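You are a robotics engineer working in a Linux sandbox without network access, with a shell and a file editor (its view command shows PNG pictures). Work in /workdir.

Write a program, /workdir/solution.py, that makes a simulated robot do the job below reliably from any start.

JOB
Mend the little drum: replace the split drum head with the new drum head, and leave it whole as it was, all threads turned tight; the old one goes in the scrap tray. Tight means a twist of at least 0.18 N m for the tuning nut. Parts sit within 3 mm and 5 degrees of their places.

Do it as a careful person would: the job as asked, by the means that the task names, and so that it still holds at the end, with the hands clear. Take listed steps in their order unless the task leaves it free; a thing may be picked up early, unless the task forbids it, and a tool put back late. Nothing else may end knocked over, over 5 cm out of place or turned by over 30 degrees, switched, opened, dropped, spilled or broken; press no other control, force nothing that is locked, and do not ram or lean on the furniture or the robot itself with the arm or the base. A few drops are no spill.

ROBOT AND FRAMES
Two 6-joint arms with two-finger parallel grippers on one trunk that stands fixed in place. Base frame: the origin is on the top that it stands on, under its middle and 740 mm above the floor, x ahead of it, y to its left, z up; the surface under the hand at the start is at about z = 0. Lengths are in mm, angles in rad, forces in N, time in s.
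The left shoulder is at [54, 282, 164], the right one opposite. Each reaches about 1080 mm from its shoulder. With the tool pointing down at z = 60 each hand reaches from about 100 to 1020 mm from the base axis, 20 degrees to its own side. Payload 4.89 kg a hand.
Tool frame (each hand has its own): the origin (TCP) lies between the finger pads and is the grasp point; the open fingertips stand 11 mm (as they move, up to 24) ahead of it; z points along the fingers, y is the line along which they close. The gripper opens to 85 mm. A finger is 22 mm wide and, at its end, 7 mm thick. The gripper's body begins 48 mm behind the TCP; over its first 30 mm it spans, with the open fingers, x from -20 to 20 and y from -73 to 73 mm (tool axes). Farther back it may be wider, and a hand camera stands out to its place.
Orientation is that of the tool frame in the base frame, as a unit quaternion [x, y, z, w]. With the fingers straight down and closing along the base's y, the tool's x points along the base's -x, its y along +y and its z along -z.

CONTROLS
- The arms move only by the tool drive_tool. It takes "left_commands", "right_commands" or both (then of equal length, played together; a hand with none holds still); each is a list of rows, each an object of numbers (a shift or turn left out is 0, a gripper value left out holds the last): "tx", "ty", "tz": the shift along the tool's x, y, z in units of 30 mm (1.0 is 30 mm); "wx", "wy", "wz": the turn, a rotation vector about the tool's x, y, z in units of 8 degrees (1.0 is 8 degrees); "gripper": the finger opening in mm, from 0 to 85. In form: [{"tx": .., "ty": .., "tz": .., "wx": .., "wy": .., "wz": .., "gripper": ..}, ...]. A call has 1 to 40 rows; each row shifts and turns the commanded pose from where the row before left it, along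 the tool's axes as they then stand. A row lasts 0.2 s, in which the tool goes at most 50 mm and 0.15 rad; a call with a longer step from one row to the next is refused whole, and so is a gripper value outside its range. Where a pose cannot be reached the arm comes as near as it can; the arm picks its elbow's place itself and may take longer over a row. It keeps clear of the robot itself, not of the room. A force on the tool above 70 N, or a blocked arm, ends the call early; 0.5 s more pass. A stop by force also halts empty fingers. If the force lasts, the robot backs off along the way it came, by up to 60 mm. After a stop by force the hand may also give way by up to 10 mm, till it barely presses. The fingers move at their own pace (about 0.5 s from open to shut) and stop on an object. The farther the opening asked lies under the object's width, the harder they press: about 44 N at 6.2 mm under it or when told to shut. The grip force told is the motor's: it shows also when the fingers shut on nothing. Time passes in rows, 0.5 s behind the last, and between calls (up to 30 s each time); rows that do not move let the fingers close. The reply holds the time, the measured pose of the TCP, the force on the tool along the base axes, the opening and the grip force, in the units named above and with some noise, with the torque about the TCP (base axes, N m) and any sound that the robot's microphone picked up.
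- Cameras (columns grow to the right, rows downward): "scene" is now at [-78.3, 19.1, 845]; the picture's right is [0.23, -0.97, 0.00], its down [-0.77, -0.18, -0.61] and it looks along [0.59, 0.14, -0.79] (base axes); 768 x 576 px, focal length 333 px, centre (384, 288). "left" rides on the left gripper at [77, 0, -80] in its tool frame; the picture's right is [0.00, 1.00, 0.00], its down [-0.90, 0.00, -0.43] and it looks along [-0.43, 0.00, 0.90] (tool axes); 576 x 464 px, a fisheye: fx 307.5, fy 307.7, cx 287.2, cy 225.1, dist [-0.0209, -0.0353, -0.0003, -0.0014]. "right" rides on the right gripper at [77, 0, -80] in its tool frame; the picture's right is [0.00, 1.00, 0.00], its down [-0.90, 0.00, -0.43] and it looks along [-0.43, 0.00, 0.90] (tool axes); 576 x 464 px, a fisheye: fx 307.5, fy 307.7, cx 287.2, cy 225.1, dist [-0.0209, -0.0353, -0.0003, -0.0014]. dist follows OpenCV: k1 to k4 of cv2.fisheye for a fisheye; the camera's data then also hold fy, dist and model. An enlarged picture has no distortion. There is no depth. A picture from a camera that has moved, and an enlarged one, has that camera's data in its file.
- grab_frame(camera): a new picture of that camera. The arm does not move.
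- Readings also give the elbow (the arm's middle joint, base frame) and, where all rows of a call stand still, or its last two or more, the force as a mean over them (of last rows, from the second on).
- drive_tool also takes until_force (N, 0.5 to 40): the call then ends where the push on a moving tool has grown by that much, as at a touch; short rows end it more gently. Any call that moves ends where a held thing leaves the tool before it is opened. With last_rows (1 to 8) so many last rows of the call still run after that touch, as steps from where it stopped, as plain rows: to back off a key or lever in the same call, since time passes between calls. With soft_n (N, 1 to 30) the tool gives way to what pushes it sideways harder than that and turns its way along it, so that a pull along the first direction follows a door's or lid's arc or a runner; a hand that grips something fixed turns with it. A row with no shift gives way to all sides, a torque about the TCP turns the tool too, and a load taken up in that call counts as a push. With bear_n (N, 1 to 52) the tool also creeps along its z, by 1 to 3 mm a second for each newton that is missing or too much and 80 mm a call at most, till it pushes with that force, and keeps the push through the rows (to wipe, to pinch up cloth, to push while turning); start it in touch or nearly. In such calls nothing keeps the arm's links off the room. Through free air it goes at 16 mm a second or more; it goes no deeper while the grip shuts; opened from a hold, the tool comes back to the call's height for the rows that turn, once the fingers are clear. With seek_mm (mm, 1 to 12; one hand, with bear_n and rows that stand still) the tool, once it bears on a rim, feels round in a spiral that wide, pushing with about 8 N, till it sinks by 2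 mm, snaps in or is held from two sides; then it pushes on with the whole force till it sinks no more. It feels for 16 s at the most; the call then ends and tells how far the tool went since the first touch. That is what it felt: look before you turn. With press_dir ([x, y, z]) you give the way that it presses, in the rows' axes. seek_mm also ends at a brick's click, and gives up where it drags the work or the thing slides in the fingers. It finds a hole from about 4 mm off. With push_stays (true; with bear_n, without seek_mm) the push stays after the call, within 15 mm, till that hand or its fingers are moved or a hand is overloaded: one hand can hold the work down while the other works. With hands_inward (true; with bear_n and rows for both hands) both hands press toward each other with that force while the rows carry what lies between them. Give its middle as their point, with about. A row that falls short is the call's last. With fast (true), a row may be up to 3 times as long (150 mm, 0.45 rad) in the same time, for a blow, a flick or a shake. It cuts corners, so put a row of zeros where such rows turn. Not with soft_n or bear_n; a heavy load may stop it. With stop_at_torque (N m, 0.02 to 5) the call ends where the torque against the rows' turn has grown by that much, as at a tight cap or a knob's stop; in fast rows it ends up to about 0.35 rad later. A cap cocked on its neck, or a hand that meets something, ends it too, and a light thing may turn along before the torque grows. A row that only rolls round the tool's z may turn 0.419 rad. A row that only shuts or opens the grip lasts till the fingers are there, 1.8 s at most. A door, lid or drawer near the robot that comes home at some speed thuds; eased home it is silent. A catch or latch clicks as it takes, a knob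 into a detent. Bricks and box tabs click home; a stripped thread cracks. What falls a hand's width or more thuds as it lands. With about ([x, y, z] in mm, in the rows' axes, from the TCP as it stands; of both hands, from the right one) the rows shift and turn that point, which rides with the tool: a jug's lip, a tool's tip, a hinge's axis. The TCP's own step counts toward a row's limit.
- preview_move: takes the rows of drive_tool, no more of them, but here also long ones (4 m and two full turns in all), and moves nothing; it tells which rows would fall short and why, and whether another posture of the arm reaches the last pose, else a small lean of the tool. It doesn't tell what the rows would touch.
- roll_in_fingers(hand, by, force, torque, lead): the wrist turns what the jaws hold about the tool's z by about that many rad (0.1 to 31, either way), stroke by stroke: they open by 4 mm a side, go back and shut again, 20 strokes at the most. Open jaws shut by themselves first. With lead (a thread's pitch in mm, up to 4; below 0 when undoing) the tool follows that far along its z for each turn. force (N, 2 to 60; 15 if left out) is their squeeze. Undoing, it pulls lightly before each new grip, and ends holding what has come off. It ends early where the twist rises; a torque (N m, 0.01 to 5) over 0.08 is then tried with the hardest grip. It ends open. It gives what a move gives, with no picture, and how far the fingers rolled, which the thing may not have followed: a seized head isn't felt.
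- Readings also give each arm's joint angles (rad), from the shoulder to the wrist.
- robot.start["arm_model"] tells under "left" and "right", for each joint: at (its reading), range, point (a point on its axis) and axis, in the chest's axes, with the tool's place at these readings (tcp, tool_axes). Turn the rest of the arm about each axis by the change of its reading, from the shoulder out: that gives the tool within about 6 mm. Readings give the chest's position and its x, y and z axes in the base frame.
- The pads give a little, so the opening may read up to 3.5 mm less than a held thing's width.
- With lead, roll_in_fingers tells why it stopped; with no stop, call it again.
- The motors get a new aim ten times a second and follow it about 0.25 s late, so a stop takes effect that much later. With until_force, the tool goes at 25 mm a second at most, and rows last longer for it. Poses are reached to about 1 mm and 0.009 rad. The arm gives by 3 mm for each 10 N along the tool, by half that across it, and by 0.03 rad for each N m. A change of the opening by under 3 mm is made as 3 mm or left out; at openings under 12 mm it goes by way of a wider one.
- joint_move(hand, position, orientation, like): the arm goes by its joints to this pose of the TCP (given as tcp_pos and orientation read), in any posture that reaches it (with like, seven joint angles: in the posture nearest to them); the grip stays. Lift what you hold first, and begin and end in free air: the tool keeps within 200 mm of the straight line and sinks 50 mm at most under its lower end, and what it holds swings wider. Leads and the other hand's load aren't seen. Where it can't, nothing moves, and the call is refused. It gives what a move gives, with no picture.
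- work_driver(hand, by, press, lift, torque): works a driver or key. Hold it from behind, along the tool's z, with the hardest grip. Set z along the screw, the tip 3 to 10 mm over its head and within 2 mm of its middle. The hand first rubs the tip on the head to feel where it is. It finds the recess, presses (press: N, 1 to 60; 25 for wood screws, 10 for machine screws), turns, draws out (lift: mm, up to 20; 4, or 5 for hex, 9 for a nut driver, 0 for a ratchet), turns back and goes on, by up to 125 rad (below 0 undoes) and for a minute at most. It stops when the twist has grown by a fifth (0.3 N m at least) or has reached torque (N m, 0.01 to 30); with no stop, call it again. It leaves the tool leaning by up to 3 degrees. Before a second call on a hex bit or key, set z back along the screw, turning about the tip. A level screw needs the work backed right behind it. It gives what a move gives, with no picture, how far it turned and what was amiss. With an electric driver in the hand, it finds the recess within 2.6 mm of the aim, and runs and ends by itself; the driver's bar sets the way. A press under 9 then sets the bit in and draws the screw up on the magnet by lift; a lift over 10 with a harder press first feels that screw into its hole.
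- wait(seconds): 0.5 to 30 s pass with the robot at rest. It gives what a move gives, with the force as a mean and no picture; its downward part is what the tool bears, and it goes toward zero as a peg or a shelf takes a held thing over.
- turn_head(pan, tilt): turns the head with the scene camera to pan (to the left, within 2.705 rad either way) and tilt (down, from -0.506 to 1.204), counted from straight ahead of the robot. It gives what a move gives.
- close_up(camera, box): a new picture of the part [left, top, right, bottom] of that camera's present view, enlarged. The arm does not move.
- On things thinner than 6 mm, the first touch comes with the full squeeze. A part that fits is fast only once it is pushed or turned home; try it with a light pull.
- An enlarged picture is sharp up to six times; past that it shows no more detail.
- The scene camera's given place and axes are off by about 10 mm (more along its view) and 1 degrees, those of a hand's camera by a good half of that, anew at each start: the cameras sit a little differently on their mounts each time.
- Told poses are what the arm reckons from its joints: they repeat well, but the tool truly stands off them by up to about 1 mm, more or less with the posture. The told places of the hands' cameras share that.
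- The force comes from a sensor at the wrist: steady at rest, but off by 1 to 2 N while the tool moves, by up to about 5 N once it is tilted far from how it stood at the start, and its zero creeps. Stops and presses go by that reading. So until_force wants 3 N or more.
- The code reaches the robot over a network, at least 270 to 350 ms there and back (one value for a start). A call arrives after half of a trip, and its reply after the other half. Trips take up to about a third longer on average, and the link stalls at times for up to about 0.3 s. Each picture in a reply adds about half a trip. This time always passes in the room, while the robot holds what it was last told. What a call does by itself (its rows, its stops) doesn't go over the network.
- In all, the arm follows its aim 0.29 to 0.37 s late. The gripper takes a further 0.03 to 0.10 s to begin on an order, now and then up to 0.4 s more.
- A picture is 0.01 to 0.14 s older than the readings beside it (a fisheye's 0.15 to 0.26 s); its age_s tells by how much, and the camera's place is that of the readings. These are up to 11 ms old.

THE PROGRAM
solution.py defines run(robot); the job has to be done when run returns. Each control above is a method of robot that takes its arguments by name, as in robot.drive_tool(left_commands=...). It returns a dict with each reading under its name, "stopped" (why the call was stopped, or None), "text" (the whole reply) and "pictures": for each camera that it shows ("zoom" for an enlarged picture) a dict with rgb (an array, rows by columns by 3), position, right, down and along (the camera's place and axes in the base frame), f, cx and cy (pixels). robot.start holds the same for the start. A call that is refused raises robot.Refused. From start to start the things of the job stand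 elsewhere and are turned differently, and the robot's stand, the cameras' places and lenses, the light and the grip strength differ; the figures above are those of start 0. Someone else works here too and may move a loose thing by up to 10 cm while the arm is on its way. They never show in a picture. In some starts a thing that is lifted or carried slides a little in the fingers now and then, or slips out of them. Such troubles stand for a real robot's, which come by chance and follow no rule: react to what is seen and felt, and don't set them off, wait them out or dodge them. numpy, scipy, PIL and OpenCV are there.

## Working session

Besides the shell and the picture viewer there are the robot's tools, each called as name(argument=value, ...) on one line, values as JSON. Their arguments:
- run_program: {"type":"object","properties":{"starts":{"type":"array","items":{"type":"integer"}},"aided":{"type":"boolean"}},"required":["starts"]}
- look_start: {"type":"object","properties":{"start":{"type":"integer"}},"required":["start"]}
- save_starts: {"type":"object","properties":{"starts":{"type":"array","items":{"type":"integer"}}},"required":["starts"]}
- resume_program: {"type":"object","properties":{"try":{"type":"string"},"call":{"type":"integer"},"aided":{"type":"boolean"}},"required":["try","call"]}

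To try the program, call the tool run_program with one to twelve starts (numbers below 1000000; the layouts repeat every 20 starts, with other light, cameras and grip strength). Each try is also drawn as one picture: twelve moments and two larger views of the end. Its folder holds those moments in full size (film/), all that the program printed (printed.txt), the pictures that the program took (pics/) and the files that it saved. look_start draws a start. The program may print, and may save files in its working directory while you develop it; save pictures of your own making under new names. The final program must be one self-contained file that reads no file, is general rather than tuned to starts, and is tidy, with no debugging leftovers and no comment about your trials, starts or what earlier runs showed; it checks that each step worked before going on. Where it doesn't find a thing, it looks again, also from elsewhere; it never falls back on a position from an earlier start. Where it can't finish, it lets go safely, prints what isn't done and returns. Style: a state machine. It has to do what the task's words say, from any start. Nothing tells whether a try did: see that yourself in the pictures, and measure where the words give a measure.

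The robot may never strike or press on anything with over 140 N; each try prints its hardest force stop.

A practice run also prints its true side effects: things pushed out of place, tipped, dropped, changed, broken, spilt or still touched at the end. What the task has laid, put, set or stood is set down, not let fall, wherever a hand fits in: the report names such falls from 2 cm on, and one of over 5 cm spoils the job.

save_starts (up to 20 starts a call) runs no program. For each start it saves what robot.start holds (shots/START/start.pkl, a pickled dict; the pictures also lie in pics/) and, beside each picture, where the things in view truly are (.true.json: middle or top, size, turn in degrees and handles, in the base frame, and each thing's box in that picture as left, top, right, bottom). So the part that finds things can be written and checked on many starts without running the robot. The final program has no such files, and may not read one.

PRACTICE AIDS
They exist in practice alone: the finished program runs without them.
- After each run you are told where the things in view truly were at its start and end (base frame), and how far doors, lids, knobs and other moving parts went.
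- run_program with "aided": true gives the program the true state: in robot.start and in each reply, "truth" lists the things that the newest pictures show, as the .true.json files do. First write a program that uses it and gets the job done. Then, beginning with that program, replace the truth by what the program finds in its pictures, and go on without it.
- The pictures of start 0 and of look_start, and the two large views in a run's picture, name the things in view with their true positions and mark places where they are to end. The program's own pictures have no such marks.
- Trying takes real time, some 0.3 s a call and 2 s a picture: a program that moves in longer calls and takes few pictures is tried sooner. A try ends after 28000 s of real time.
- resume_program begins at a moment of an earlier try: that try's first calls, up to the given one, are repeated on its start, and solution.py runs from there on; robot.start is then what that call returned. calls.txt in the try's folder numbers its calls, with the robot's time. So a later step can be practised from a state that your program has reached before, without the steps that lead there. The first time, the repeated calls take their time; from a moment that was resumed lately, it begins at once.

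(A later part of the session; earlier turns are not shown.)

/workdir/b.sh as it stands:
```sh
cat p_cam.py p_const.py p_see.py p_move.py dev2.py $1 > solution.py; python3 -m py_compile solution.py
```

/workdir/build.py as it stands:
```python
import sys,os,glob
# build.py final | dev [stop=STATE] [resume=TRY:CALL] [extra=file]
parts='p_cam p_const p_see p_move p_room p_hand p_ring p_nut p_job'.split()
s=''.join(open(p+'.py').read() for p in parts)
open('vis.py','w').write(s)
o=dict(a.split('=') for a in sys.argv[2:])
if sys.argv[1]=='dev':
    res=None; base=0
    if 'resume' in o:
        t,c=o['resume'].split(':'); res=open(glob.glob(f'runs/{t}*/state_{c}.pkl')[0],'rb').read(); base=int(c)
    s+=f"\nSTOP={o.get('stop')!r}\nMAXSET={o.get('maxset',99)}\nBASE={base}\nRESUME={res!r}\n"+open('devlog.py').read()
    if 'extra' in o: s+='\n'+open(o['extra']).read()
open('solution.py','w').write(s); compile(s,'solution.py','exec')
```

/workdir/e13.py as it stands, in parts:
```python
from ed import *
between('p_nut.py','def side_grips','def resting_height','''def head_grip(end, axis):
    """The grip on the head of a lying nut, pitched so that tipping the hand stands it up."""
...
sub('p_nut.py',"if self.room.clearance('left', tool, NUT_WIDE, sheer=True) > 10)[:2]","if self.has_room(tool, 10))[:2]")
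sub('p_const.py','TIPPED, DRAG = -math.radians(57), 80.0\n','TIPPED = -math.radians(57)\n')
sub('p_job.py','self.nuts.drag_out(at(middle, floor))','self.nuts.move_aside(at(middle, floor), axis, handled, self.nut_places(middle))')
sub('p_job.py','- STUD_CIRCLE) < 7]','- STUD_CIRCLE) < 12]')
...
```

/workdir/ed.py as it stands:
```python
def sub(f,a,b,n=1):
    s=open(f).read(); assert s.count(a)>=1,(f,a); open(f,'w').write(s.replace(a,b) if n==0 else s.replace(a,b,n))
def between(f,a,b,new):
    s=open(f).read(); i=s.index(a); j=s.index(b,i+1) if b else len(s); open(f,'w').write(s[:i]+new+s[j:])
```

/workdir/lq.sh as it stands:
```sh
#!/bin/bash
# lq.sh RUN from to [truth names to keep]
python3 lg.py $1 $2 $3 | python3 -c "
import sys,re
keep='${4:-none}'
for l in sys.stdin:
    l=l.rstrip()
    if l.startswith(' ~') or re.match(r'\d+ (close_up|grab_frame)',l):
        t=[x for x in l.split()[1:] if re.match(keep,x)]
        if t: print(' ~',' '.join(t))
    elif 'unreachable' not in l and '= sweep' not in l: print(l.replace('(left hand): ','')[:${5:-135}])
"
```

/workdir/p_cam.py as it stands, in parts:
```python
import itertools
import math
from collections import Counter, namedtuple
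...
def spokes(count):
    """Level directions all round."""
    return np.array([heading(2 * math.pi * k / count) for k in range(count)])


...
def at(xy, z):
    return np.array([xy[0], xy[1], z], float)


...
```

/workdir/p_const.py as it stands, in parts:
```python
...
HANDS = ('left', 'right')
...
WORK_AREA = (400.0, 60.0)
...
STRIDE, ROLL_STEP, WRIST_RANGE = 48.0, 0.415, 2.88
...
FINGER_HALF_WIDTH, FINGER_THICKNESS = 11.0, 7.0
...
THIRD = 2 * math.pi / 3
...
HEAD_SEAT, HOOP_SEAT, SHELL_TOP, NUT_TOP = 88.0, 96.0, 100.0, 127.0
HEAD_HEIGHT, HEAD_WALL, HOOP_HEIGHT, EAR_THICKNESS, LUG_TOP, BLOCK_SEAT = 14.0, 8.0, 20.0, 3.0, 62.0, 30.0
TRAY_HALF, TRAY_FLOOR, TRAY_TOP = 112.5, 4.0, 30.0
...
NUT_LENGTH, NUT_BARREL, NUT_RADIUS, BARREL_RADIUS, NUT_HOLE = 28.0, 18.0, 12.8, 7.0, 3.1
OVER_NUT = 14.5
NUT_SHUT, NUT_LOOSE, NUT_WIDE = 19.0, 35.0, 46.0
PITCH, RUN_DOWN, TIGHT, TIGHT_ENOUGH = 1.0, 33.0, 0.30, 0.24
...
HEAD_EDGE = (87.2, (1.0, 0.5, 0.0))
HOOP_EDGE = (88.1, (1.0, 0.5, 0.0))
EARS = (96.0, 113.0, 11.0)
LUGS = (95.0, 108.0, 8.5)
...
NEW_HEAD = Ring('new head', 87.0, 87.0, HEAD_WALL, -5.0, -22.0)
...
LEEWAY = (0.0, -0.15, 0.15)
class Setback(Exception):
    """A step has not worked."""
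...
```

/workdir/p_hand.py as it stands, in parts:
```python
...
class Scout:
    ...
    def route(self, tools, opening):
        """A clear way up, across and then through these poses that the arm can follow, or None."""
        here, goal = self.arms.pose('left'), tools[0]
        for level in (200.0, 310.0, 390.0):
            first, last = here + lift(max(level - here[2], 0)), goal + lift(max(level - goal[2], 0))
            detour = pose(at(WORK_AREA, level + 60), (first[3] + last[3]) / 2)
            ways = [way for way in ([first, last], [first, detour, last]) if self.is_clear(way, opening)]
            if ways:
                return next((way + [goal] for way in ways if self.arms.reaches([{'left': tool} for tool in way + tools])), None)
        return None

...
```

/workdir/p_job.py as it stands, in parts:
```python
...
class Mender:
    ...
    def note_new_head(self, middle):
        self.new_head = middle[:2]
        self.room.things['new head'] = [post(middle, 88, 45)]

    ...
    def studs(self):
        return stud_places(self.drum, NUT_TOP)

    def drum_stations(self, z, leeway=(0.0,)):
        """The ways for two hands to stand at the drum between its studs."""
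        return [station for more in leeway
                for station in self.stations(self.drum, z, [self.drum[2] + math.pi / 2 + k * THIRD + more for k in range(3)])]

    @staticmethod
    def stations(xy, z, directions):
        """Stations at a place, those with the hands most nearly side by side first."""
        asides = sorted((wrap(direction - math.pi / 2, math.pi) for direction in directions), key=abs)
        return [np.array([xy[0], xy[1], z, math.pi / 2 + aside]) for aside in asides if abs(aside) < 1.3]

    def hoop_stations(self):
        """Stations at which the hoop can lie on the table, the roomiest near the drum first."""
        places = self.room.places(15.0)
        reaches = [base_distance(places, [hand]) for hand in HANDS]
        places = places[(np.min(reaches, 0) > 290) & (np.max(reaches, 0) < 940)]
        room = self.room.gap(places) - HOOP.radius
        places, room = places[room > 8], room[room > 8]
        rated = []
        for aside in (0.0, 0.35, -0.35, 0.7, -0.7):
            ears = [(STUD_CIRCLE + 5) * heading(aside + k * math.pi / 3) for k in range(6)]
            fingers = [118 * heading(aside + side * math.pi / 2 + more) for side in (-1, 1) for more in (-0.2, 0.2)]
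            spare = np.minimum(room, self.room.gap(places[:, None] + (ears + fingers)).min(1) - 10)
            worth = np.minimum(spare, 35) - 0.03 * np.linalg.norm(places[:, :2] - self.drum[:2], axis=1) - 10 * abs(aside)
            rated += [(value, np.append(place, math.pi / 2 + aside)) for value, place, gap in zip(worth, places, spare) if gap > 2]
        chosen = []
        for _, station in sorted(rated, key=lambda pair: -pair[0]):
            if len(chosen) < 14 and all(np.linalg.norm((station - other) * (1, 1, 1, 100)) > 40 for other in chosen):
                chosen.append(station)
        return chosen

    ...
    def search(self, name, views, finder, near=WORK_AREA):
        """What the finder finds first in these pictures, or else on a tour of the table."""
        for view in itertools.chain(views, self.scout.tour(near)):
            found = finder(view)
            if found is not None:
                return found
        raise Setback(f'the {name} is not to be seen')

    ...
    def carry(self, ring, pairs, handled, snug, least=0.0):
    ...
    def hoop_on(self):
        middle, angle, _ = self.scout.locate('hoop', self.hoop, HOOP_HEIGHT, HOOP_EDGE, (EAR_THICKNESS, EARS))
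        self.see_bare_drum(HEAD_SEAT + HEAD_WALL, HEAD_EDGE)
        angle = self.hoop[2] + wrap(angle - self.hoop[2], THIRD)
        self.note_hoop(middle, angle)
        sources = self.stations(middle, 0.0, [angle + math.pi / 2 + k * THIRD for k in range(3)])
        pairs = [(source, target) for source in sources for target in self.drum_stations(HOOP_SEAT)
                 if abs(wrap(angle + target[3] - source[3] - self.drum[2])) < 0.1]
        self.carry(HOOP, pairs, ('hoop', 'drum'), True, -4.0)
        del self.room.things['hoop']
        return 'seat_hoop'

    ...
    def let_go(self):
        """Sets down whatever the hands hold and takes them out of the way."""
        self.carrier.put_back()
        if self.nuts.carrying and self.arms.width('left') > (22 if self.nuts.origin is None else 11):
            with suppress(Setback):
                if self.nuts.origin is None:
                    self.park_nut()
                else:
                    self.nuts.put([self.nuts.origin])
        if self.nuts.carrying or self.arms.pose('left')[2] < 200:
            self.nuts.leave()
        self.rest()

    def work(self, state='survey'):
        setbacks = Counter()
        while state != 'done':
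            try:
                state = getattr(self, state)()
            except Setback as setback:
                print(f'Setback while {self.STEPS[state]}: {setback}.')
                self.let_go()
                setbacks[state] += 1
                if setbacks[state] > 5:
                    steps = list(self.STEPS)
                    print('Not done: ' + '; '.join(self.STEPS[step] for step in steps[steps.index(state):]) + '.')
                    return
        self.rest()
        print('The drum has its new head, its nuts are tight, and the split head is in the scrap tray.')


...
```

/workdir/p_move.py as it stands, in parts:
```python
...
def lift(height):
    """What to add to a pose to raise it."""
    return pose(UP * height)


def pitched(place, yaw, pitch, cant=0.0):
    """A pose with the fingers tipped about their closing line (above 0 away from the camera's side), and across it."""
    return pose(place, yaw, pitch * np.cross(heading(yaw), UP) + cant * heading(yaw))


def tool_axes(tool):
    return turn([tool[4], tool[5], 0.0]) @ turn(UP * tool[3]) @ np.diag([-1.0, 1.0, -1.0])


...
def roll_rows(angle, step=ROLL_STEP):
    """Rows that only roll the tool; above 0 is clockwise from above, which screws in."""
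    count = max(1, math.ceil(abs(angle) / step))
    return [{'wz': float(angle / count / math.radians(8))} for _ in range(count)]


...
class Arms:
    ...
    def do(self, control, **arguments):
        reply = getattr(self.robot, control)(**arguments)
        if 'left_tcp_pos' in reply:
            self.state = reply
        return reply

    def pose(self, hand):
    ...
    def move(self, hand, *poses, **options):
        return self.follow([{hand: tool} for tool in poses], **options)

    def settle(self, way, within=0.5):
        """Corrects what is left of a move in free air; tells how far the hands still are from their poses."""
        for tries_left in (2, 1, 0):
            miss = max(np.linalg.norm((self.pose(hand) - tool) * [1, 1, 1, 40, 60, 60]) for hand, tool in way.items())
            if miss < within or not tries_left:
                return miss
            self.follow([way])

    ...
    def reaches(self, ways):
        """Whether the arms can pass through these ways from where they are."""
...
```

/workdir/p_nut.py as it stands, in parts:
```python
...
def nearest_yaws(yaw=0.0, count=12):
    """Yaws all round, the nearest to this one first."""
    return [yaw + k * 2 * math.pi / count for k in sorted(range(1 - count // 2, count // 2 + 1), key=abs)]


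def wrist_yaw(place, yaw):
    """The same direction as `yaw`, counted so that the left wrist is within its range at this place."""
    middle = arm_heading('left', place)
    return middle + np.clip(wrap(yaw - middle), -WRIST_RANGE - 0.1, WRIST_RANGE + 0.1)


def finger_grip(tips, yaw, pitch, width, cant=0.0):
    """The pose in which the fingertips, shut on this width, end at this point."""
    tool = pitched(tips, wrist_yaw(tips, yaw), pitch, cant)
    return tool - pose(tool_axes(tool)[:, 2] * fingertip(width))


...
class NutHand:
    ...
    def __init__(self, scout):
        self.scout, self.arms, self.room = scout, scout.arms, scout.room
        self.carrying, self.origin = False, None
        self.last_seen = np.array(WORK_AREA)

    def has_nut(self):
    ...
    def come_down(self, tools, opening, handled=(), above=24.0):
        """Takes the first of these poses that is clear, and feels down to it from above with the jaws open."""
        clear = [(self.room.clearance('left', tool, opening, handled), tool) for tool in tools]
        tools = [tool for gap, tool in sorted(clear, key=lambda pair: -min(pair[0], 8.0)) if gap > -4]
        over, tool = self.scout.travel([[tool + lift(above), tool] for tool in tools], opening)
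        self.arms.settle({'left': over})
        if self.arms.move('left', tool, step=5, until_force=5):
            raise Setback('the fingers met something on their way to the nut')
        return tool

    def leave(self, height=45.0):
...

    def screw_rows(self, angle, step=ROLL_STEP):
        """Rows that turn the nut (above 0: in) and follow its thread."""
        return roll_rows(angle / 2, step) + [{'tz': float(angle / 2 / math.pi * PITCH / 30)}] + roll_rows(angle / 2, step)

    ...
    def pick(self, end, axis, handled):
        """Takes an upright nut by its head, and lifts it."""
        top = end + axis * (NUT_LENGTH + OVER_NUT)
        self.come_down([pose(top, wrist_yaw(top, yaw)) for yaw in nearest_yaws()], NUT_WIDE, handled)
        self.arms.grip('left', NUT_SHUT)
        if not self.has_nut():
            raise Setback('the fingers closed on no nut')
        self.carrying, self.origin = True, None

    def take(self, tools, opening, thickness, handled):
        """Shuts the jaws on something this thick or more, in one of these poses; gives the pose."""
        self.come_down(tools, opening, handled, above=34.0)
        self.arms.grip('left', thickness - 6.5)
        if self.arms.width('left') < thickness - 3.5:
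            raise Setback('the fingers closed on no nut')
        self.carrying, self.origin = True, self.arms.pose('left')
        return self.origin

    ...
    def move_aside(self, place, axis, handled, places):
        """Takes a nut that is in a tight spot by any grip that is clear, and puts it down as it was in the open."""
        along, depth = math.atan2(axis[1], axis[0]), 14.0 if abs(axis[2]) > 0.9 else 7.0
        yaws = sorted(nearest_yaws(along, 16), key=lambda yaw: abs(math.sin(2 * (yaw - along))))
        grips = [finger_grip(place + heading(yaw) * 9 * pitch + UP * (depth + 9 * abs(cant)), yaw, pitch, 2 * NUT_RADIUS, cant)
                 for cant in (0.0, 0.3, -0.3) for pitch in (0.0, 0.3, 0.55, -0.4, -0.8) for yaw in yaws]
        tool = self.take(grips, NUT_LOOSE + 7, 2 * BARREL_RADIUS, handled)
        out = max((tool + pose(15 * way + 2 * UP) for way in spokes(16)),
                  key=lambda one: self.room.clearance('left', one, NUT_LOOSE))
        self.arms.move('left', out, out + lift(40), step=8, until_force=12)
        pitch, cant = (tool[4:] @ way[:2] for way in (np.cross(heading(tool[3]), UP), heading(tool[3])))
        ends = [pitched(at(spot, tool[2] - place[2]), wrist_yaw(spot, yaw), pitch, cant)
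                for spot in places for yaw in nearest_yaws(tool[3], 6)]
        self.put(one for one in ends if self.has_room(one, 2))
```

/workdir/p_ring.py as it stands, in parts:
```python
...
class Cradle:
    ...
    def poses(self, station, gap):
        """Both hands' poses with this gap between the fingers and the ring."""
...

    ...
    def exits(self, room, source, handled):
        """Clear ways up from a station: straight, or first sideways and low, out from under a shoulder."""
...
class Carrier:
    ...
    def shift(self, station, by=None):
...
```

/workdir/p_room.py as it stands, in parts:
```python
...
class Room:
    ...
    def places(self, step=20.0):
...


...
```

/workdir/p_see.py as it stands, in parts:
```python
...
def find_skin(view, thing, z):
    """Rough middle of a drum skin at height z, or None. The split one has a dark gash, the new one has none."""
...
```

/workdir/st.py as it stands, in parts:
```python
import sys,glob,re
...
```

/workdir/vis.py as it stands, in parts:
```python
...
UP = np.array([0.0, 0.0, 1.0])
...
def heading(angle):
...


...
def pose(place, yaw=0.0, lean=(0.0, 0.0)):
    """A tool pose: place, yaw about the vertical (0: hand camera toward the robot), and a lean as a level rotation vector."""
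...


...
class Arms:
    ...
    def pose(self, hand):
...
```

```bash
cd /workdir && python3 - <<'E'
from ed import *
sub('p_const.py',"HOOP_EDGE = (88.1, (1.0, 0.5, 0.0))\n","LOOSE_HOOP_EDGE = (88.1, (1.0, 0.5, 0.0))\nHOOP_EDGE = (88.1, (1.0, 0.75, 0.25))\n")
sub('p_job.py',"self.hoop, HOOP_HEIGHT, HOOP_EDGE,","self.hoop, HOOP_HEIGHT, LOOSE_HOOP_EDGE,")
sub('p_nut.py',"        self.last_seen = np.array(WORK_AREA)\n","        self.last_seen, self.balked = np.array(WORK_AREA), []\n")
sub('p_nut.py','''            raise Setback('the fingers met something on their way to the nut')
        return tool
''','''            self.balked.append(tool)
            raise Setback('the fingers met something on their way to the nut')
        return tool

    def untried(self, tools):
        """These poses without those in which the hand has met something."""
        return [tool for tool in tools if all(np.linalg.norm((tool - tried) * (1, 1, 1, 30, 60, 60)) > 6 for tried in self.balked)]
''')
sub('p_nut.py',"self.come_down([pose(top, wrist_yaw(top, yaw)) for yaw in nearest_yaws()], NUT_WIDE, handled)","self.come_down(self.untried(pose(top, wrist_yaw(top, yaw)) for yaw in nearest_yaws()), NUT_WIDE, handled)")
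sub('p_nut.py',"self.come_down(tools, opening, handled, above=34.0)","self.come_down(self.untried(tools), opening, handled, above=34.0)")
between('p_nut.py',"        grips = [finger_grip(place + heading","        tool = self.take(grips",'''        grips = []
        for cant, pitch, yaw in itertools.product((0.0, 0.3, -0.3), (0.0, 0.3, 0.55, -0.4, -0.8), yaws):
            corner = FINGER_HALF_WIDTH * abs(math.sin(pitch)) + (NUT_WIDE / 2 + 5) * abs(math.sin(cant))
            tips = place + heading(yaw) * 10 * pitch + UP * max(depth, corner)
            grips.append(finger_grip(tips, yaw, pitch, 2 * NUT_RADIUS, cant))
''')
E
python3 build.py dev maxset=4 resume=033_start8:626 stop=tighten
```

```text
(no output)
```

resume_program(try="031_start3", call=1, aided=true)

```text
start 3: the program ran to its end; ended at 91 s after 51 calls; force stops 0; side effects: dr nut1 is still touched; picture: runs/034_start3/film.png
truly, at the start (base frame, mm): drum shell middle [327.0, 164.0, 58.0], turned -57.0 degrees; new drum head middle [306.0, 448.0, 37.0], turned 169.0 degrees; drum hoop middle [328.0, 165.0, 106.0], turned -57.0 degrees; tuning nut middle [405.0, 214.0, 113.0], turned -57.0 degrees; tuning nut middle [223.0, 206.0, 113.0], turned -57.0 degrees; tuning nut middle [321.0, 52.0, 113.0], turned -57.0 degrees; split drum head middle [316.0, 157.0, 95.0], turned -57.0 degrees; scrap top [350.0, -130.0, 4.0], turned -90.0 degrees; drum leaflet middle [634.0, 145.0, 133.0], turned -104.0 degrees; stock box middle [710.0, 550.0, 28.0], turned -89.0 degrees; scrap tray middle [350.0, -130.0, 15.0], turned -90.0 degrees; pencil middle [725.0, 730.0, 3.0], turned -70.0 degrees
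truly, at the end (base frame, mm): drum shell middle [327.0, 164.0, 58.0], turned -57.0 degrees; new drum head middle [306.0, 448.0, 37.0], turned 169.0 degrees; drum hoop middle [328.0, 165.0, 106.0], turned -57.0 degrees; tuning nut middle [405.0, 214.0, 113.0], turned -57.0 degrees; tuning nut middle [223.0, 206.0, 113.0], turned -57.0 degrees; tuning nut middle [321.0, 52.0, 113.0], turned -57.0 degrees; split drum head middle [316.0, 157.0, 95.0], turned -57.0 degrees; scrap top [350.0, -130.0, 4.0], turned -90.0 degrees; scrap tray middle [350.0, -130.0, 15.0], turned -90.0 degrees; drum leaflet middle [634.0, 145.0, 133.0], turned -104.0 degrees
Setback while putting the tuning nuts back: the fingers met something on their way to the nut.
Setback while putting the tuning nuts back: the fingers met something on their way to the nut.
Setback while putting the tuning nuts back: the fingers met something on their way to the nut.
Setback while putting the tuning nuts back: the fingers met something on their way to the nut.
```

resume_program(try="033_start8", call=626, aided=true)

```text
start 8: the program ran to its end; ended at 1347 s after 144 calls; force stops 0; side effects: none; picture: runs/035_start8/film.png
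truly, at the start (base frame, mm): drum shell middle [210.0, 116.0, 58.0], turned -69.0 degrees; new drum head middle [304.0, 391.0, 37.0], turned 180.0 degrees; drum hoop middle [211.0, 117.0, 106.0], turned -69.0 degrees; tuning nut middle [296.0, 150.0, 113.0], turned -69.0 degrees; tuning nut middle [116.0, 177.0, 113.0], turned -69.0 degrees; tuning nut middle [182.0, 8.0, 113.0], turned -69.0 degrees; split drum head middle [198.0, 112.0, 95.0], turned -69.0 degrees; scrap top [350.0, -180.0, 4.0], turned -90.0 degrees; drum leaflet middle [619.0, 117.0, 133.0], turned -78.0 degrees; stock box middle [710.0, 500.0, 28.0], turned -89.0 degrees; pencil middle [725.0, 680.0, 3.0], turned -70.0 degrees; scrap tray middle [350.0, -180.0, 15.0], turned -90.0 degrees
truly, at the end (base frame, mm): drum shell middle [210.0, 116.0, 58.0], turned -67.0 degrees; new drum head middle [199.0, 112.0, 95.0], turned -157.0 degrees; drum hoop middle [211.0, 117.0, 106.0], turned -67.0 degrees; tuning nut middle [295.0, 151.0, 114.0], turned 86.0 degrees; tuning nut middle [115.0, 175.0, 114.0], turned 114.0 degrees; tuning nut middle [184.0, 7.0, 114.0], turned 102.0 degrees; split drum head middle [352.0, -181.0, 11.0], turned -45.0 degrees; scrap top [351.0, -181.0, 4.0], turned -90.0 degrees; round block middle [304.0, 391.0, 21.0], turned 180.0 degrees; single sleeve middle [638.0, -402.0, 10.0], turned -89.0 degrees; drum leaflet middle [619.0, 117.0, 133.0], turned -78.0 degrees; scrap tray middle [351.0, -181.0, 15.0], turned -90.0 degrees; single sleeve middle [643.0, -397.0, 6.0], turned -89.0 degrees; single sleeve middle [643.0, -404.0, 2.0], turned -93.0 degrees
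```

```bash
cd /workdir; python3 st.py 035; ./lq.sh '035*' 645 730 tuning 130 | grep -v "settle\|regrip\|run_down" | head -50; python3 build.py dev stop=hoop_off maxset=4 resume=031_start3:133
```

```text
start8 no627 no723 no767 t770 end 770
652 hover>travel l 269.0 468.4 112.7 0.90 F 0.4 0.5 1.1 M -0.10 0.05 -0.01 w 85.2
 = find_loose_nut [([186.05, 377.7 , 9.7 ]), ([ 0.09, -0.98, 0.16])]
655 come_down>travel l 192.9 351.7 64.2 -0.30 F -1.9 2.0 2.9 M -0.40 -0.43 0.06 w 42.0
658 take>come_down l 194.1 350.8 32.0 -0.31 F -1.3 1.6 3.2 M -0.40 -0.40 0.07 w 42.0
 ~ tuningn[183,370,13]y-24t94
659 take>grip l 194.7 350.0 34.4 -0.31 F 0.7 -0.2 11.0 M -0.41 -0.42 0.06 w 11.6
 ~ tuningn[168,365,52]y-32t97
660 fetch_nut>move_aside l 179.6 345.5 73.5 -0.31 F -1.1 1.8 2.1 M -0.36 -0.35 0.08 w 11.2
 ~ tuningn[369,600,28]y-33t97
662 put>travel l 380.4 580.3 48.6 -0.31 F -1.3 2.5 2.7 M -0.48 -0.44 0.15 w 11.2
 ~ tuningn[370,600,14]y-33t97
663 move_aside>put l 381.3 579.5 34.3 -0.31 F -1.1 1.7 4.0 M -0.42 -0.43 0.07 w 11.2 ST 8 the force on the tool changed
 ~ tuningn[371,605,10]y19t73
664 leave>grip l 381.3 579.5 34.2 -0.31 F -1.1 1.9 3.8 M -0.47 -0.46 0.09 w 46.4
665 put>leave l 380.1 580.0 79.3 -0.32 F -1.5 1.9 3.1 M -0.42 -0.41 0.05 w 46.4
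667 hover>travel l 419.3 579.6 216.3 0.00 F 0.5 0.5 0.9 M -0.11 0.06 -0.01 w 85.2
670 hover>travel l 372.5 601.1 110.1 0.00 F 0.9 1.1 0.9 M -0.19 0.12 -0.01 w 85.2
 = find_loose_nut [([371.4 , 617.96, 9.7 ]), ([-0.26, -0.95, 0.16])]
673 come_down>travel l 363.4 589.8 62.5 1.30 F -0.7 0.2 2.2 M -0.17 -0.07 -0.03 w 40.0
676 take>come_down l 363.9 588.7 29.1 1.31 F -0.4 0.3 1.2 M -0.15 -0.01 -0.03 w 40.0
 ~ tuningn[369,605,10]y19t74
677 take>grip l 363.8 588.8 29.1 1.31 F -0.5 0.7 1.4 M -0.17 -0.01 -0.05 w 24.0
 ~ tuningn[369,605,70]y19t73
678 fetch_nut>tip_over l 364.3 588.4 89.3 1.31 F -0.3 0.3 0.3 M -0.12 -0.01 -0.02 w 24.0
 ~ tuningn[382,600,27]y120t7
680 put>travel l 368.7 609.3 46.2 2.49 F 4.2 2.6 -0.2 M -0.14 0.34 -0.54 w 24.0
 ~ tuningn[296,152,114]y86t0 tuningn[383,600,15]y120t7
681 tip_over>put l 369.1 609.6 34.3 2.49 F 4.0 2.4 1.4 M -0.16 0.31 -0.53 w 24.0 ST 6 the force on the tool changed
 ~ tuningn[384,599,14]y121t0 tuningn[521,460,14]y112t0
682 leave>grip l 369.1 609.5 34.2 2.49 F 3.7 2.7 0.4 M -0.17 0.31 -0.54 w 46.4
683 put>leave l 369.1 609.2 79.2 2.49 F 3.8 1.8 -0.2 M -0.15 0.26 -0.47 w 46.4
685 hover>travel l 417.1 600.1 216.9 -0.00 F 0.0 1.3 1.2 M -0.22 0.01 -0.02 w 85.2
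688 hover>travel l 391.9 599.2 109.1 0.01 F 1.1 1.2 0.9 M -0.21 0.14 0.01 w 85.2
 = find_loose_nut [([382.49, 598.72, 0. ]), ([0., 0., 1.])]
691 come_down>travel l 382.9 599.5 66.8 -0.00 F 0.7 0.9 1.3 M -0.13 0.08 -0.01 w 46.4
694 pick>come_down l 382.4 598.8 43.4 0.01 F 0.4 0.7 1.3 M -0.12 0.02 -0.01 w 46.4
 ~ tuningn[384,599,14]y120t0
695 pick>grip l 382.4 598.8 43.5 0.01 F 0.7 0.9 1.1 M -0.14 0.07 -0.01 w 25.2
 ~ tuningn[115,181,137]y-150t1
697 start_on>travel l 114.8 180.0 166.3 1.58 F 0.8 1.0 0.5 M -0.17 0.12 -0.03 w 24.8
 ~ tuningn[116,179,133]y-149t1
 ~ tuningn[115,179,134]y-149t0
 ~ tuningn[296,153,114]y85t0 tuningn[116,179,119]y-157t0
700 start_on l 115.5 178.2 148.3 1.58 F 0.3 0.9 1.7 M -0.11 0.10 -0.01 w 24.0 ST 10 the force on the tool changed
 ~ tuningn[295,153,114]y86t0 tuningn[115,178,118]y-67t0
701 start_on l 115.9 178.5 147.8 -3.14 F 4.1 0.8 -0.3 M -0.16 0.13 -0.01 w 24.0
702 start_on>pulls_off l 115.6 178.4 147.8 -3.14 F -0.6 0.4 0.5 M -0.18 0.18 -0.01 w 24.0 ST 2 the force on the tool changed
703 start_on>pulls_off l 115.6 178.3 147.8 -3.14 F 0.9 1.5 0.5 M -0.34 0.14 -0.03 w 24.0
 = start_on [(4.72), ([115.9, 178.5, 147.8])]
 ~ tuningn[115,178,117]y23t0
```

resume_program(try="031_start3", call=133, aided=true)

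```text
start 3: the program ran to its end; ended at 504 s after 114 calls; force stops 0; side effects: none; picture: runs/036_start3/film.png
truly, at the start (base frame, mm): drum shell middle [327.0, 164.0, 58.0], turned -57.0 degrees; new drum head middle [306.0, 448.0, 37.0], turned 169.0 degrees; drum hoop middle [328.0, 165.0, 106.0], turned -57.0 degrees; tuning nut middle [405.0, 214.0, 113.0], turned -57.0 degrees; tuning nut middle [223.0, 206.0, 113.0], turned -57.0 degrees; tuning nut middle [321.0, 52.0, 113.0], turned -57.0 degrees; split drum head middle [316.0, 157.0, 95.0], turned -57.0 degrees; scrap top [350.0, -130.0, 4.0], turned -90.0 degrees; drum leaflet middle [634.0, 145.0, 133.0], turned -104.0 degrees; stock box middle [710.0, 550.0, 28.0], turned -89.0 degrees; scrap tray middle [350.0, -130.0, 15.0], turned -90.0 degrees; pencil middle [725.0, 730.0, 3.0], turned -70.0 degrees
truly, at the end (base frame, mm): drum shell middle [324.0, 165.0, 58.0], turned -59.0 degrees; new drum head middle [306.0, 448.0, 37.0], turned 169.0 degrees; drum hoop middle [325.0, 165.0, 106.0], turned -59.0 degrees; tuning nut middle [540.0, 500.0, 14.0], turned 13.0 degrees; tuning nut middle [400.0, 660.0, 14.0], turned -148.0 degrees; tuning nut middle [461.0, 319.0, 14.0], turned 112.0 degrees; split drum head middle [313.0, 158.0, 95.0], turned -59.0 degrees; scrap top [350.0, -130.0, 4.0], turned -90.0 degrees; drum leaflet middle [634.0, 145.0, 133.0], turned -104.0 degrees; scrap tray middle [350.0, -130.0, 15.0], turned -90.0 degrees
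Setback while taking the tuning nuts off: the fingers met something on their way to the nut.
```

```bash
cd /workdir; python3 st.py 036; ./lq.sh '036*' 145 260 tuning 130 | grep -v "settle\|regrip\|run_down\|hover\|locate\|see_hoop\|leave" | head -40
```

```text
start3 nof134 [152:the fingers met something on their way to the nut] nof156 nof212 nof244 hof247 end 247
149 come_down>travel l 243.9 263.1 64.8 -1.01 F -0.7 0.3 0.9 M -0.04 -0.15 -0.03 w 42.2
152 take>come_down l 244.4 262.8 41.1 -1.00 F -0.7 0.4 2.7 M -0.07 -0.24 -0.01 w 42.6 ST 7 the force on the tool changed
!!!!! setback the fingers met something on their way to the nut
##### nuts_off 156
 = find_loose_nut [([248.59, 274.16, 9.7 ]), ([-0.57, -0.81, 0.16])]
171 come_down>travel l 245.9 263.3 67.0 1.35 F -0.7 0.3 0.7 M -0.04 -0.15 -0.05 w 42.2
172 take>come_down l 246.1 262.7 33.1 1.35 F -0.3 -0.1 0.7 M -0.01 -0.10 -0.09 w 42.2
 ~ tuningn[243,262,11]y141t74
173 take>grip l 246.1 262.6 33.1 1.36 F 0.0 0.3 0.4 M -0.06 -0.06 -0.08 w 27.0
 ~ tuningn[256,268,52]y141t74
174 fetch_nut>move_aside l 259.8 268.3 74.8 1.36 F -0.4 0.2 -0.6 M -0.05 -0.08 -0.07 w 27.0
 ~ tuningn[398,659,24]y140t74
176 put>travel l 401.5 659.3 46.6 1.35 F -0.9 0.4 0.0 M -0.07 -0.17 -0.01 w 27.0
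 ~ tuningn[398,659,10]y140t74
177 move_aside>put l 401.3 659.5 33.2 1.35 F -0.3 0.2 1.2 M 0.00 -0.15 -0.07 w 27.0 ST 7 the force on the tool changed
 ~ tuningn[398,659,10]y140t73
 = find_loose_nut [([403.69, 670.99, 9.7 ]), ([-0.49, -0.85, 0.16])]
187 come_down>travel l 389.3 644.8 63.6 1.05 F 0.9 0.0 1.2 M -0.09 0.15 0.11 w 39.9
190 take>come_down l 388.4 645.2 30.0 1.05 F 0.6 0.1 0.9 M -0.09 0.11 0.10 w 39.9
 ~ tuningn[397,660,10]y142t73
191 take>grip l 388.6 645.0 30.0 1.05 F 0.9 0.1 1.0 M -0.06 0.14 0.13 w 23.9
 ~ tuningn[398,660,70]y142t73
192 fetch_nut>tip_over l 388.6 645.1 89.0 1.05 F 0.8 -0.4 0.4 M -0.03 0.14 0.10 w 23.9
 ~ tuningn[400,660,26]y-147t8
194 put>travel l 387.3 668.9 47.0 2.54 F 3.0 -0.8 0.7 M 0.04 0.37 -0.15 w 23.9
 ~ tuningn[540,500,14]y13t0 tuningn[401,660,15]y-147t8
195 tip_over>put l 387.6 669.2 35.3 2.54 F 2.8 -0.3 1.2 M -0.02 0.32 -0.18 w 23.9 ST 7 the force on the tool changed
 ~ tuningn[402,659,14]y-147t0 tuningn[318,53,113]y-59t0
 = find_loose_nut [([402.21, 659.19, 0. ]), ([0., 0., 1.])]
205 come_down>travel l 402.0 658.9 66.3 -0.00 F -0.1 -1.1 0.5 M 0.11 -0.01 0.00 w 46.4
206 pick>come_down l 402.3 659.2 42.4 -0.00 F 0.0 0.2 0.7 M -0.07 0.01 0.00 w 46.4
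 ~ tuningn[402,659,14]y-148t0
207 pick>grip l 402.3 659.3 42.5 -0.00 F 0.0 0.1 0.9 M -0.04 -0.02 0.00 w 25.1
 ~ tuningn[400,660,29]y-148t0
209 put>travel l 399.6 660.2 57.1 -0.00 F 0.0 0.0 0.6 M -0.03 0.01 0.02 w 25.1
 ~ tuningn[400,660,14]y-148t0
210 set_down>put l 399.8 660.1 42.3 -0.00 F -0.3 -0.6 1.7 M 0.08 -0.07 0.00 w 25.1 ST 7 the force on the tool changed
##### nuts_off 212
217 come_down>travel l 316.6 53.1 164.4 -3.02 F -0.2 0.2 1.1 M -0.05 -0.02 0.01 w 39.9
219 unscrew>come_down l 316.4 53.3 142.1 -3.01 F 0.0 0.0 1.2 M -0.03 0.01 0.01 w 39.9
```

```bash
cd /workdir; cat runs/0[23]*/log.txt | grep -oE "heard: [a-z ,]+" | sort | uniq -c; ./lq.sh 030_start40 548 603 none 110 | grep -v "settle\|hover\|come_down\|leave\|locate\|see_hoop"
```

```text
     43 heard: thud
      1 heard: thud, thud
548 tighten l 485.0 82.5 141.4 0.66 F -0.3 0.4 -0.9 M -0.04 -0.07 0.37 w 23.9
 = tighten [(0.35), (1.28)]
555 tighten>grip l 307.5 122.2 142.5 1.84 F -0.6 1.0 -0.5 M -0.14 -0.07 0.01 w 23.9
556 tighten l 307.2 122.3 142.4 1.26 F -0.2 0.7 -0.6 M -0.06 0.02 -0.13 w 23.9 ST 5 the torque grew by the amo
557 tighten l 307.1 122.3 142.4 1.19 F 0.8 -0.7 -0.8 M 0.03 -0.01 0.18 w 23.9
558 tighten l 307.1 122.3 142.3 1.11 F 0.7 -0.1 -1.2 M -0.05 0.10 0.25 w 23.9
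559 tighten l 307.1 122.3 142.3 1.04 F -1.2 0.9 -0.3 M -0.16 -0.13 0.22 w 23.9
560 tighten l 307.0 122.3 142.3 0.96 F 0.1 0.0 -0.9 M 0.03 0.14 0.30 w 23.9
561 tighten l 307.0 122.4 142.3 0.88 F 0.0 0.0 -1.1 M -0.04 0.05 0.34 w 23.9
 = tighten [(0.33), (0.95)]
569 tighten>grip l 362.0 -51.0 142.0 1.60 F -0.1 0.3 -0.8 M -0.05 0.02 0.02 w 23.9
570 tighten l 362.2 -51.1 141.9 0.76 F -0.2 1.2 -0.7 M -0.25 -0.13 -0.16 w 23.9 ST 8 the torque grew by the am
571 tighten l 362.2 -51.1 141.9 0.70 F -0.3 0.6 -1.2 M -0.11 -0.03 0.28 w 23.9
572 tighten l 362.3 -51.1 141.9 0.62 F -0.3 0.8 -0.9 M -0.09 -0.02 0.33 w 23.9
 = tighten [(0.32), (0.98)]
583 tighten>grip l 485.0 83.7 142.1 1.93 F -0.9 0.8 -0.8 M -0.09 -0.09 0.03 w 26.0
584 tighten l 485.0 83.6 142.0 1.91 F 0.0 0.7 -1.1 M -0.11 -0.01 -0.17 w 26.0 ST 2 the torque grew by the amou
585 tighten l 485.0 83.6 142.0 1.86 F 0.0 0.6 -1.1 M -0.09 0.03 0.25 w 26.0
586 tighten l 485.0 83.6 142.0 1.77 F -0.3 0.8 -1.0 M -0.12 -0.05 0.17 w 26.0
587 tighten l 485.1 83.6 142.0 1.69 F 0.0 0.5 -1.0 M -0.06 -0.01 0.10 w 25.6
588 tighten l 485.1 83.6 142.0 1.61 F 0.2 0.9 -0.9 M -0.14 0.02 0.02 w 25.2
589 tighten l 485.2 83.6 142.0 1.53 F -0.1 0.8 -1.0 M -0.09 -0.11 -0.10 w 24.4
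590 tighten l 485.2 83.6 142.0 1.46 F 0.1 0.8 -0.9 M -0.13 0.04 0.29 w 23.9
591 tighten l 485.3 83.7 142.0 1.38 F -0.4 1.2 -0.6 M -0.15 0.01 0.59 w 24.4
 = tighten [(0.59), (0.55)]
599 tighten>grip l 307.1 121.5 142.6 1.83 F -0.8 0.5 -1.4 M -0.04 -0.15 -0.08 w 25.2
600 tighten l 307.0 121.4 142.5 1.65 F -0.4 0.7 -0.8 M -0.06 -0.01 -0.23 w 23.9 ST 3 the torque grew by the am
601 tighten l 307.0 121.4 142.5 1.60 F -0.7 0.5 -0.9 M -0.08 0.02 0.35 w 23.9
 = tighten [(0.34), (0.23)]
##### inspect 603
```

```bash
cd /workdir && python3 - <<'E'
from ed import *
sub('p_cam.py',"import itertools\n",'''"""Replaces a little drum's split head.

The left hand's camera finds the things, and the left hand works the tuning nuts. The hoop and the heads are wider than a
gripper opens, so both hands carry them between their fingers. Lengths are in mm, angles in rad, forces in N."""

import itertools
''')
sub('p_move.py','''        reply = getattr(self.robot, control)(**arguments)
''','''        try:
            reply = getattr(self.robot, control)(**arguments)
        except self.robot.Refused as refusal:
            raise Setback(f'the robot refused: {refusal}') from refusal
''')
sub('p_job.py','''                self.let_go()
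                setbacks''','''                with suppress(Setback):
                    self.let_go()
                setbacks''')
E
python3 build.py final; awk 'length>120{print FILENAME":"FNR": "length": "$0}' p_*.py
```

```text
p_cam.py:3: 121: The left hand's camera finds the things, and the left hand works the tuning nuts. The hoop and the heads are wider than a
p_const.py:20: 122: # The tuning nuts: their shape, the TCP's height over a held one, jaw openings, the turn to just short of the seat, twist.
p_hand.py:40: 128:                 return next((way + [goal] for way in ways if self.arms.reaches([{'left': tool} for tool in way + tools])), None)
p_hand.py:83: 121:         """Middle of a round edge at height z; with bars (their height, their shape), also the direction of the first."""
p_job.py:57: 126:                 for station in self.stations(self.drum, z, [self.drum[2] + math.pi / 2 + k * THIRD + more for k in range(3)])]
p_job.py:77: 122:             worth = np.minimum(spare, 35) - 0.03 * np.linalg.norm(places[:, :2] - self.drum[:2], axis=1) - 10 * abs(aside)
p_job.py:78: 131:             rated += [(value, np.append(place, math.pi / 2 + aside)) for value, place, gap in zip(worth, places, spare) if gap > 2]
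p_job.py:107: 124:         self.arms.settle({hand: self.arms.pose(hand) + lift(max(300 - self.arms.pose(hand)[2], 0)) for hand in HANDS}, 20.0)
p_job.py:122: 121:         """Looks at the drum with its hoop on; gives the hoop's height over its seat, the ears' places, and the nuts'."""
p_job.py:135: 125:             return {k: place for k, stud in enumerate(self.studs()) for place in places if np.linalg.norm(place - stud) < 13}
p_job.py:222: 126:         self.note_new_head(self.search('new head', views, lambda view: find_skin(view, 'new head', BLOCK_SEAT + HEAD_HEIGHT)))
p_job.py:279: 123:         self.carry(NEW_HEAD, itertools.product(sources, self.drum_stations(HEAD_SEAT, LEEWAY)), ('new head', 'drum'), True)
p_move.py:6: 126:     """A tool pose: place, yaw about the vertical (0: hand camera toward the robot), and a lean as a level rotation vector."""
p_nut.py:67: 131:         return [tool for tool in tools if all(np.linalg.norm((tool - tried) * (1, 1, 1, 30, 60, 60)) > 6 for tried in self.balked)]
p_nut.py:93: 122:         return roll_rows(angle / 2, step) + [{'tz': float(angle / 2 / math.pi * PITCH / 30)}] + roll_rows(angle / 2, step)
p_nut.py:109: 124:             if not self.arms.move('left', pose(at(stud, NUT_TOP + OVER_NUT + 24), yaw + k * inward), step=2, until_force=5):
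p_nut.py:134: 125:         """Puts the held nut on this stud and turns it till its thread has caught; gives how far it has turned, and where."""
p_ring.py:32: 125:         return [self.poses(station, 8) for station in coming] + [self.poses(station, -4) for station in coming[-1:] + halves]
p_ring.py:106: 124:                     comings[tuple(source)] = coming, list(cradle.exits(self.room, source, handled[0]))[:2] if coming else []
p_ring.py:131: 125:             self.station = station - np.append(sum(self.arms.aims[hand] - self.arms.pose(hand) for hand in HANDS)[:3] / 2, 0)
p_ring.py:186: 125:         circle = [middle + np.append(radius * heading(2 * math.pi * k / count), 0.006 * (-1) ** k) for k in range(count + 1)]
p_room.py:80: 121:                 gaps.append(np.hypot(np.maximum(side, 0), np.maximum(above, 0)) + np.minimum(np.maximum(side, above), 0))
p_see.py:73: 122:     wooden = (found[:, 0] > 0.24) & (found[:, 0] < 0.75) & (found[:, 1] > 0.2) & (found[:, 1] < 1.0) & (found[:, 2] > 3.2)
p_see.py:110: 121:         if max(abs(side / 2 - TRAY_HALF) for side in sides) < 14 and len(cells) * step ** 2 > 0.88 * sides[0] * sides[1]:
p_see.py:180: 122:     """Places at height z that may hold a nut in any position, the nearest to `around` first; far ones must be clearer."""
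```

```bash
cd /workdir && python3 - <<'E'
from ed import *
sub('p_cam.py','''works the tuning nuts. The hoop and the heads are wider than a
gripper opens, so both hands carry them between their fingers. Lengths are in mm, angles in rad, forces in N."""''','''works the tuning nuts. The hoop and the heads are wider
than a gripper opens, so both hands carry them between their fingers. Lengths are in mm, angles in rad, forces in N."""''')
sub('p_const.py',"# The tuning nuts: their shape, the TCP's height over a held one, jaw openings, the turn to just short of the seat, twist.","# The tuning nuts: shape, the TCP's height over a held one, jaw openings, the turn to just short of the seat, twist.")
sub('p_hand.py','''                return next((way + [goal] for way in ways if self.arms.reaches([{'left': tool} for tool in way + tools])), None)''','''                within_reach = (way for way in ways if self.arms.reaches([{'left': tool} for tool in way + tools]))
                return next((way + [goal] for way in within_reach), None)''')
sub('p_hand.py',"with bars (their height, their shape), also the direction of the first.","with bars (their height and shape), also the first one's direction.")
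sub('p_job.py','''        return [station for more in leeway
                for station in self.stations(self.drum, z, [self.drum[2] + math.pi / 2 + k * THIRD + more for k in range(3)])]''','''        between = self.drum[2] + math.pi / 2 + THIRD * np.arange(3)
        return [station for more in leeway for station in self.stations(self.drum, z, between + more)]''')
sub('p_job.py','''            worth = np.minimum(spare, 35) - 0.03 * np.linalg.norm(places[:, :2] - self.drum[:2], axis=1) - 10 * abs(aside)
            rated += [(value, np.append(place, math.pi / 2 + aside)) for value, place, gap in zip(worth, places, spare) if gap > 2]
''','''            worth = np.minimum(spare, 35) - 0.03 * from_drum - 10 * abs(aside)
            rated += [(worth[k], np.append(places[k], math.pi / 2 + aside)) for k in np.flatnonzero(spare > 2)]
''')
sub('p_job.py',"        rated = []\n","        from_drum, rated = np.linalg.norm(places[:, :2] - self.drum[:2], axis=1), []\n")
sub('p_job.py','''        self.arms.settle({hand: self.arms.pose(hand) + lift(max(300 - self.arms.pose(hand)[2], 0)) for hand in HANDS}, 20.0)''','''        self.arms.settle({hand: raised_to(self.arms.pose(hand), 300.0) for hand in HANDS}, 20.0)''')
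sub('p_hand.py',"first, last = here + lift(max(level - here[2], 0)), goal + lift(max(level - goal[2], 0))","first, last = raised_to(here, level), raised_to(goal, level)")
sub('p_move.py','''def pitched(''','''def raised_to(tool, level):
    return tool + lift(max(level - tool[2], 0))


def pitched(''')
sub('p_job.py',"Looks at the drum with its hoop on; gives the hoop's height over its seat, the ears' places, and the nuts'.","Looks at the drum with its hoop on; gives the hoop's height over its seat, and where studs and nuts are.")
sub('p_job.py','''            return {k: place for k, stud in enumerate(self.studs()) for place in places if np.linalg.norm(place - stud) < 13}''','''            return {k: place for k, stud in enumerate(self.studs()) for place in places if math.dist(place, stud) < 13}''')
sub('p_job.py','''        self.note_new_head(self.search('new head', views, lambda view: find_skin(view, 'new head', BLOCK_SEAT + HEAD_HEIGHT)))''','''        new_head = self.search('new head', views, lambda view: find_skin(view, 'new head', BLOCK_SEAT + HEAD_HEIGHT))
        self.note_new_head(new_head)''')
sub('p_job.py','''        self.carry(NEW_HEAD, itertools.product(sources, self.drum_stations(HEAD_SEAT, LEEWAY)), ('new head', 'drum'), True)''','''        targets = self.drum_stations(HEAD_SEAT, LEEWAY)
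        self.carry(NEW_HEAD, itertools.product(sources, targets), ('new head', 'drum'), True)''')
sub('p_move.py',"A tool pose: place, yaw about the vertical (0: hand camera toward the robot), and a lean as a level rotation vector.","A tool pose: place, yaw (0: hand camera toward the robot), and a lean as a level rotation vector.")
sub('p_nut.py','''        return [tool for tool in tools if all(np.linalg.norm((tool - tried) * (1, 1, 1, 30, 60, 60)) > 6 for tried in self.balked)]''','''        return [tool for tool in tools if all(pose_gap(tool, tried) > 6 for tried in self.balked)]''')
sub('p_move.py',"max(np.linalg.norm((self.pose(hand) - tool) * [1, 1, 1, 40, 60, 60]) for hand, tool in way.items())","max(pose_gap(self.pose(hand), tool) for hand, tool in way.items())")
sub('p_move.py','''def tool_axes(''','''def pose_gap(first, second):
    """About how far apart the hand is in these two poses."""
    return np.linalg.norm((first - second) * (1, 1, 1, 40, 60, 60))


def tool_axes(''')
sub('p_nut.py','''        return roll_rows(angle / 2, step) + [{'tz': float(angle / 2 / math.pi * PITCH / 30)}] + roll_rows(angle / 2, step)''','''        return roll_rows(angle / 2) + [{'tz': float(angle / 2 / math.pi * PITCH / 30)}] + roll_rows(angle / 2)''')
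sub('p_nut.py',"    def screw_rows(self, angle, step=ROLL_STEP):","    @staticmethod\n    def screw_rows(angle):")
sub('p_nut.py','''            if not self.arms.move('left', pose(at(stud, NUT_TOP + OVER_NUT + 24), yaw + k * inward), step=2, until_force=5):
''','''            above = pose(at(stud, NUT_TOP + OVER_NUT + 24), yaw + k * inward)
            if not self.arms.move('left', above, step=2, until_force=5):
''')
sub('p_nut.py',"Puts the held nut on this stud and turns it till its thread has caught; gives how far it has turned, and where.","Puts the held nut on this stud and turns it till its thread has caught; gives the turn and the place.")
sub('p_ring.py','''        return [self.poses(station, 8) for station in coming] + [self.poses(station, -4) for station in coming[-1:] + halves]''','''        return ([self.poses(station, 8) for station in coming]
                + [self.poses(station, -4) for station in coming[-1:] + halves])''')
sub('p_ring.py','''                    comings[tuple(source)] = coming, list(cradle.exits(self.room, source, handled[0]))[:2] if coming else []
''','''                    exits = list(cradle.exits(self.room, source, handled[0]))[:2] if coming else []
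                    comings[tuple(source)] = coming, exits
''')
sub('p_ring.py','''            self.station = station - np.append(sum(self.arms.aims[hand] - self.arms.pose(hand) for hand in HANDS)[:3] / 2, 0)
''','''            short = sum(self.arms.aims[hand] - self.arms.pose(hand) for hand in HANDS)[:3] / 2
            self.station = station - np.append(short, 0)
''')
sub('p_ring.py','''        circle = [middle + np.append(radius * heading(2 * math.pi * k / count), 0.006 * (-1) ** k) for k in range(count + 1)]
        self.shift(middle, circle + [middle] * 2)''','''        circle = [middle + np.append(radius * way, 0.006 * (-1) ** k) for k, way in enumerate(spokes(count))]
        self.shift(middle, circle + [circle[0], middle, middle])''')
sub('p_room.py','''                gaps.append(np.hypot(np.maximum(side, 0), np.maximum(above, 0)) + np.minimum(np.maximum(side, above), 0))''','''                outside = np.hypot(np.maximum(side, 0), np.maximum(above, 0))
                gaps.append(outside + np.minimum(np.maximum(side, above), 0))''')
sub('p_see.py','''    wooden = (found[:, 0] > 0.24) & (found[:, 0] < 0.75) & (found[:, 1] > 0.2) & (found[:, 1] < 1.0) & (found[:, 2] > 3.2)''','''    wooden = ((found > (0.24, 0.2, 3.2)) & (found < (0.75, 1.0, np.inf))).all(1)''')
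sub('p_see.py','''        if max(abs(side / 2 - TRAY_HALF) for side in sides) < 14 and len(cells) * step ** 2 > 0.88 * sides[0] * sides[1]:''','''        filled = len(cells) * step ** 2 > 0.88 * sides[0] * sides[1]
        if filled and max(abs(side / 2 - TRAY_HALF) for side in sides) < 14:''')
sub('p_see.py',"Places at height z that may hold a nut in any position, the nearest to `around` first; far ones must be clearer.","Places at height z that may hold a nut, the nearest to `around` first; far ones must show more clearly.")
E
grep -n "screw_rows(" p_nut.py | cut -c1-130; python3 build.py final; awk 'length>120{print FILENAME":"FNR": "length}' solution.py; mkdir -p bak2; cp p_*.py bak2/; grep -nE "print|truth|open\(" solution.py; md5sum solution.py
```

```text
92:    def screw_rows(angle):
124:            stopped = self.arms.drive({'left': rows + self.screw_rows(low - high)})
148:            self.arms.drive({'left': self.screw_rows(high - low)}, stop_at_torque=0.2)
166:            if self.arms.drive({'left': self.screw_rows(stroke)}, stop_at_torque=0.12):
1627:                print(f'Setback while {self.STEPS[state]}: {setback}.')
1633:                    print('Not done: ' + '; '.join(self.STEPS[step] for step in steps[steps.index(state):]) + '.')
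1636:        print('The drum has its new head, its nuts are tight, and the split head is in the scrap tray.')
5e5de01af629f6b810090e37796de24a  solution.py
```

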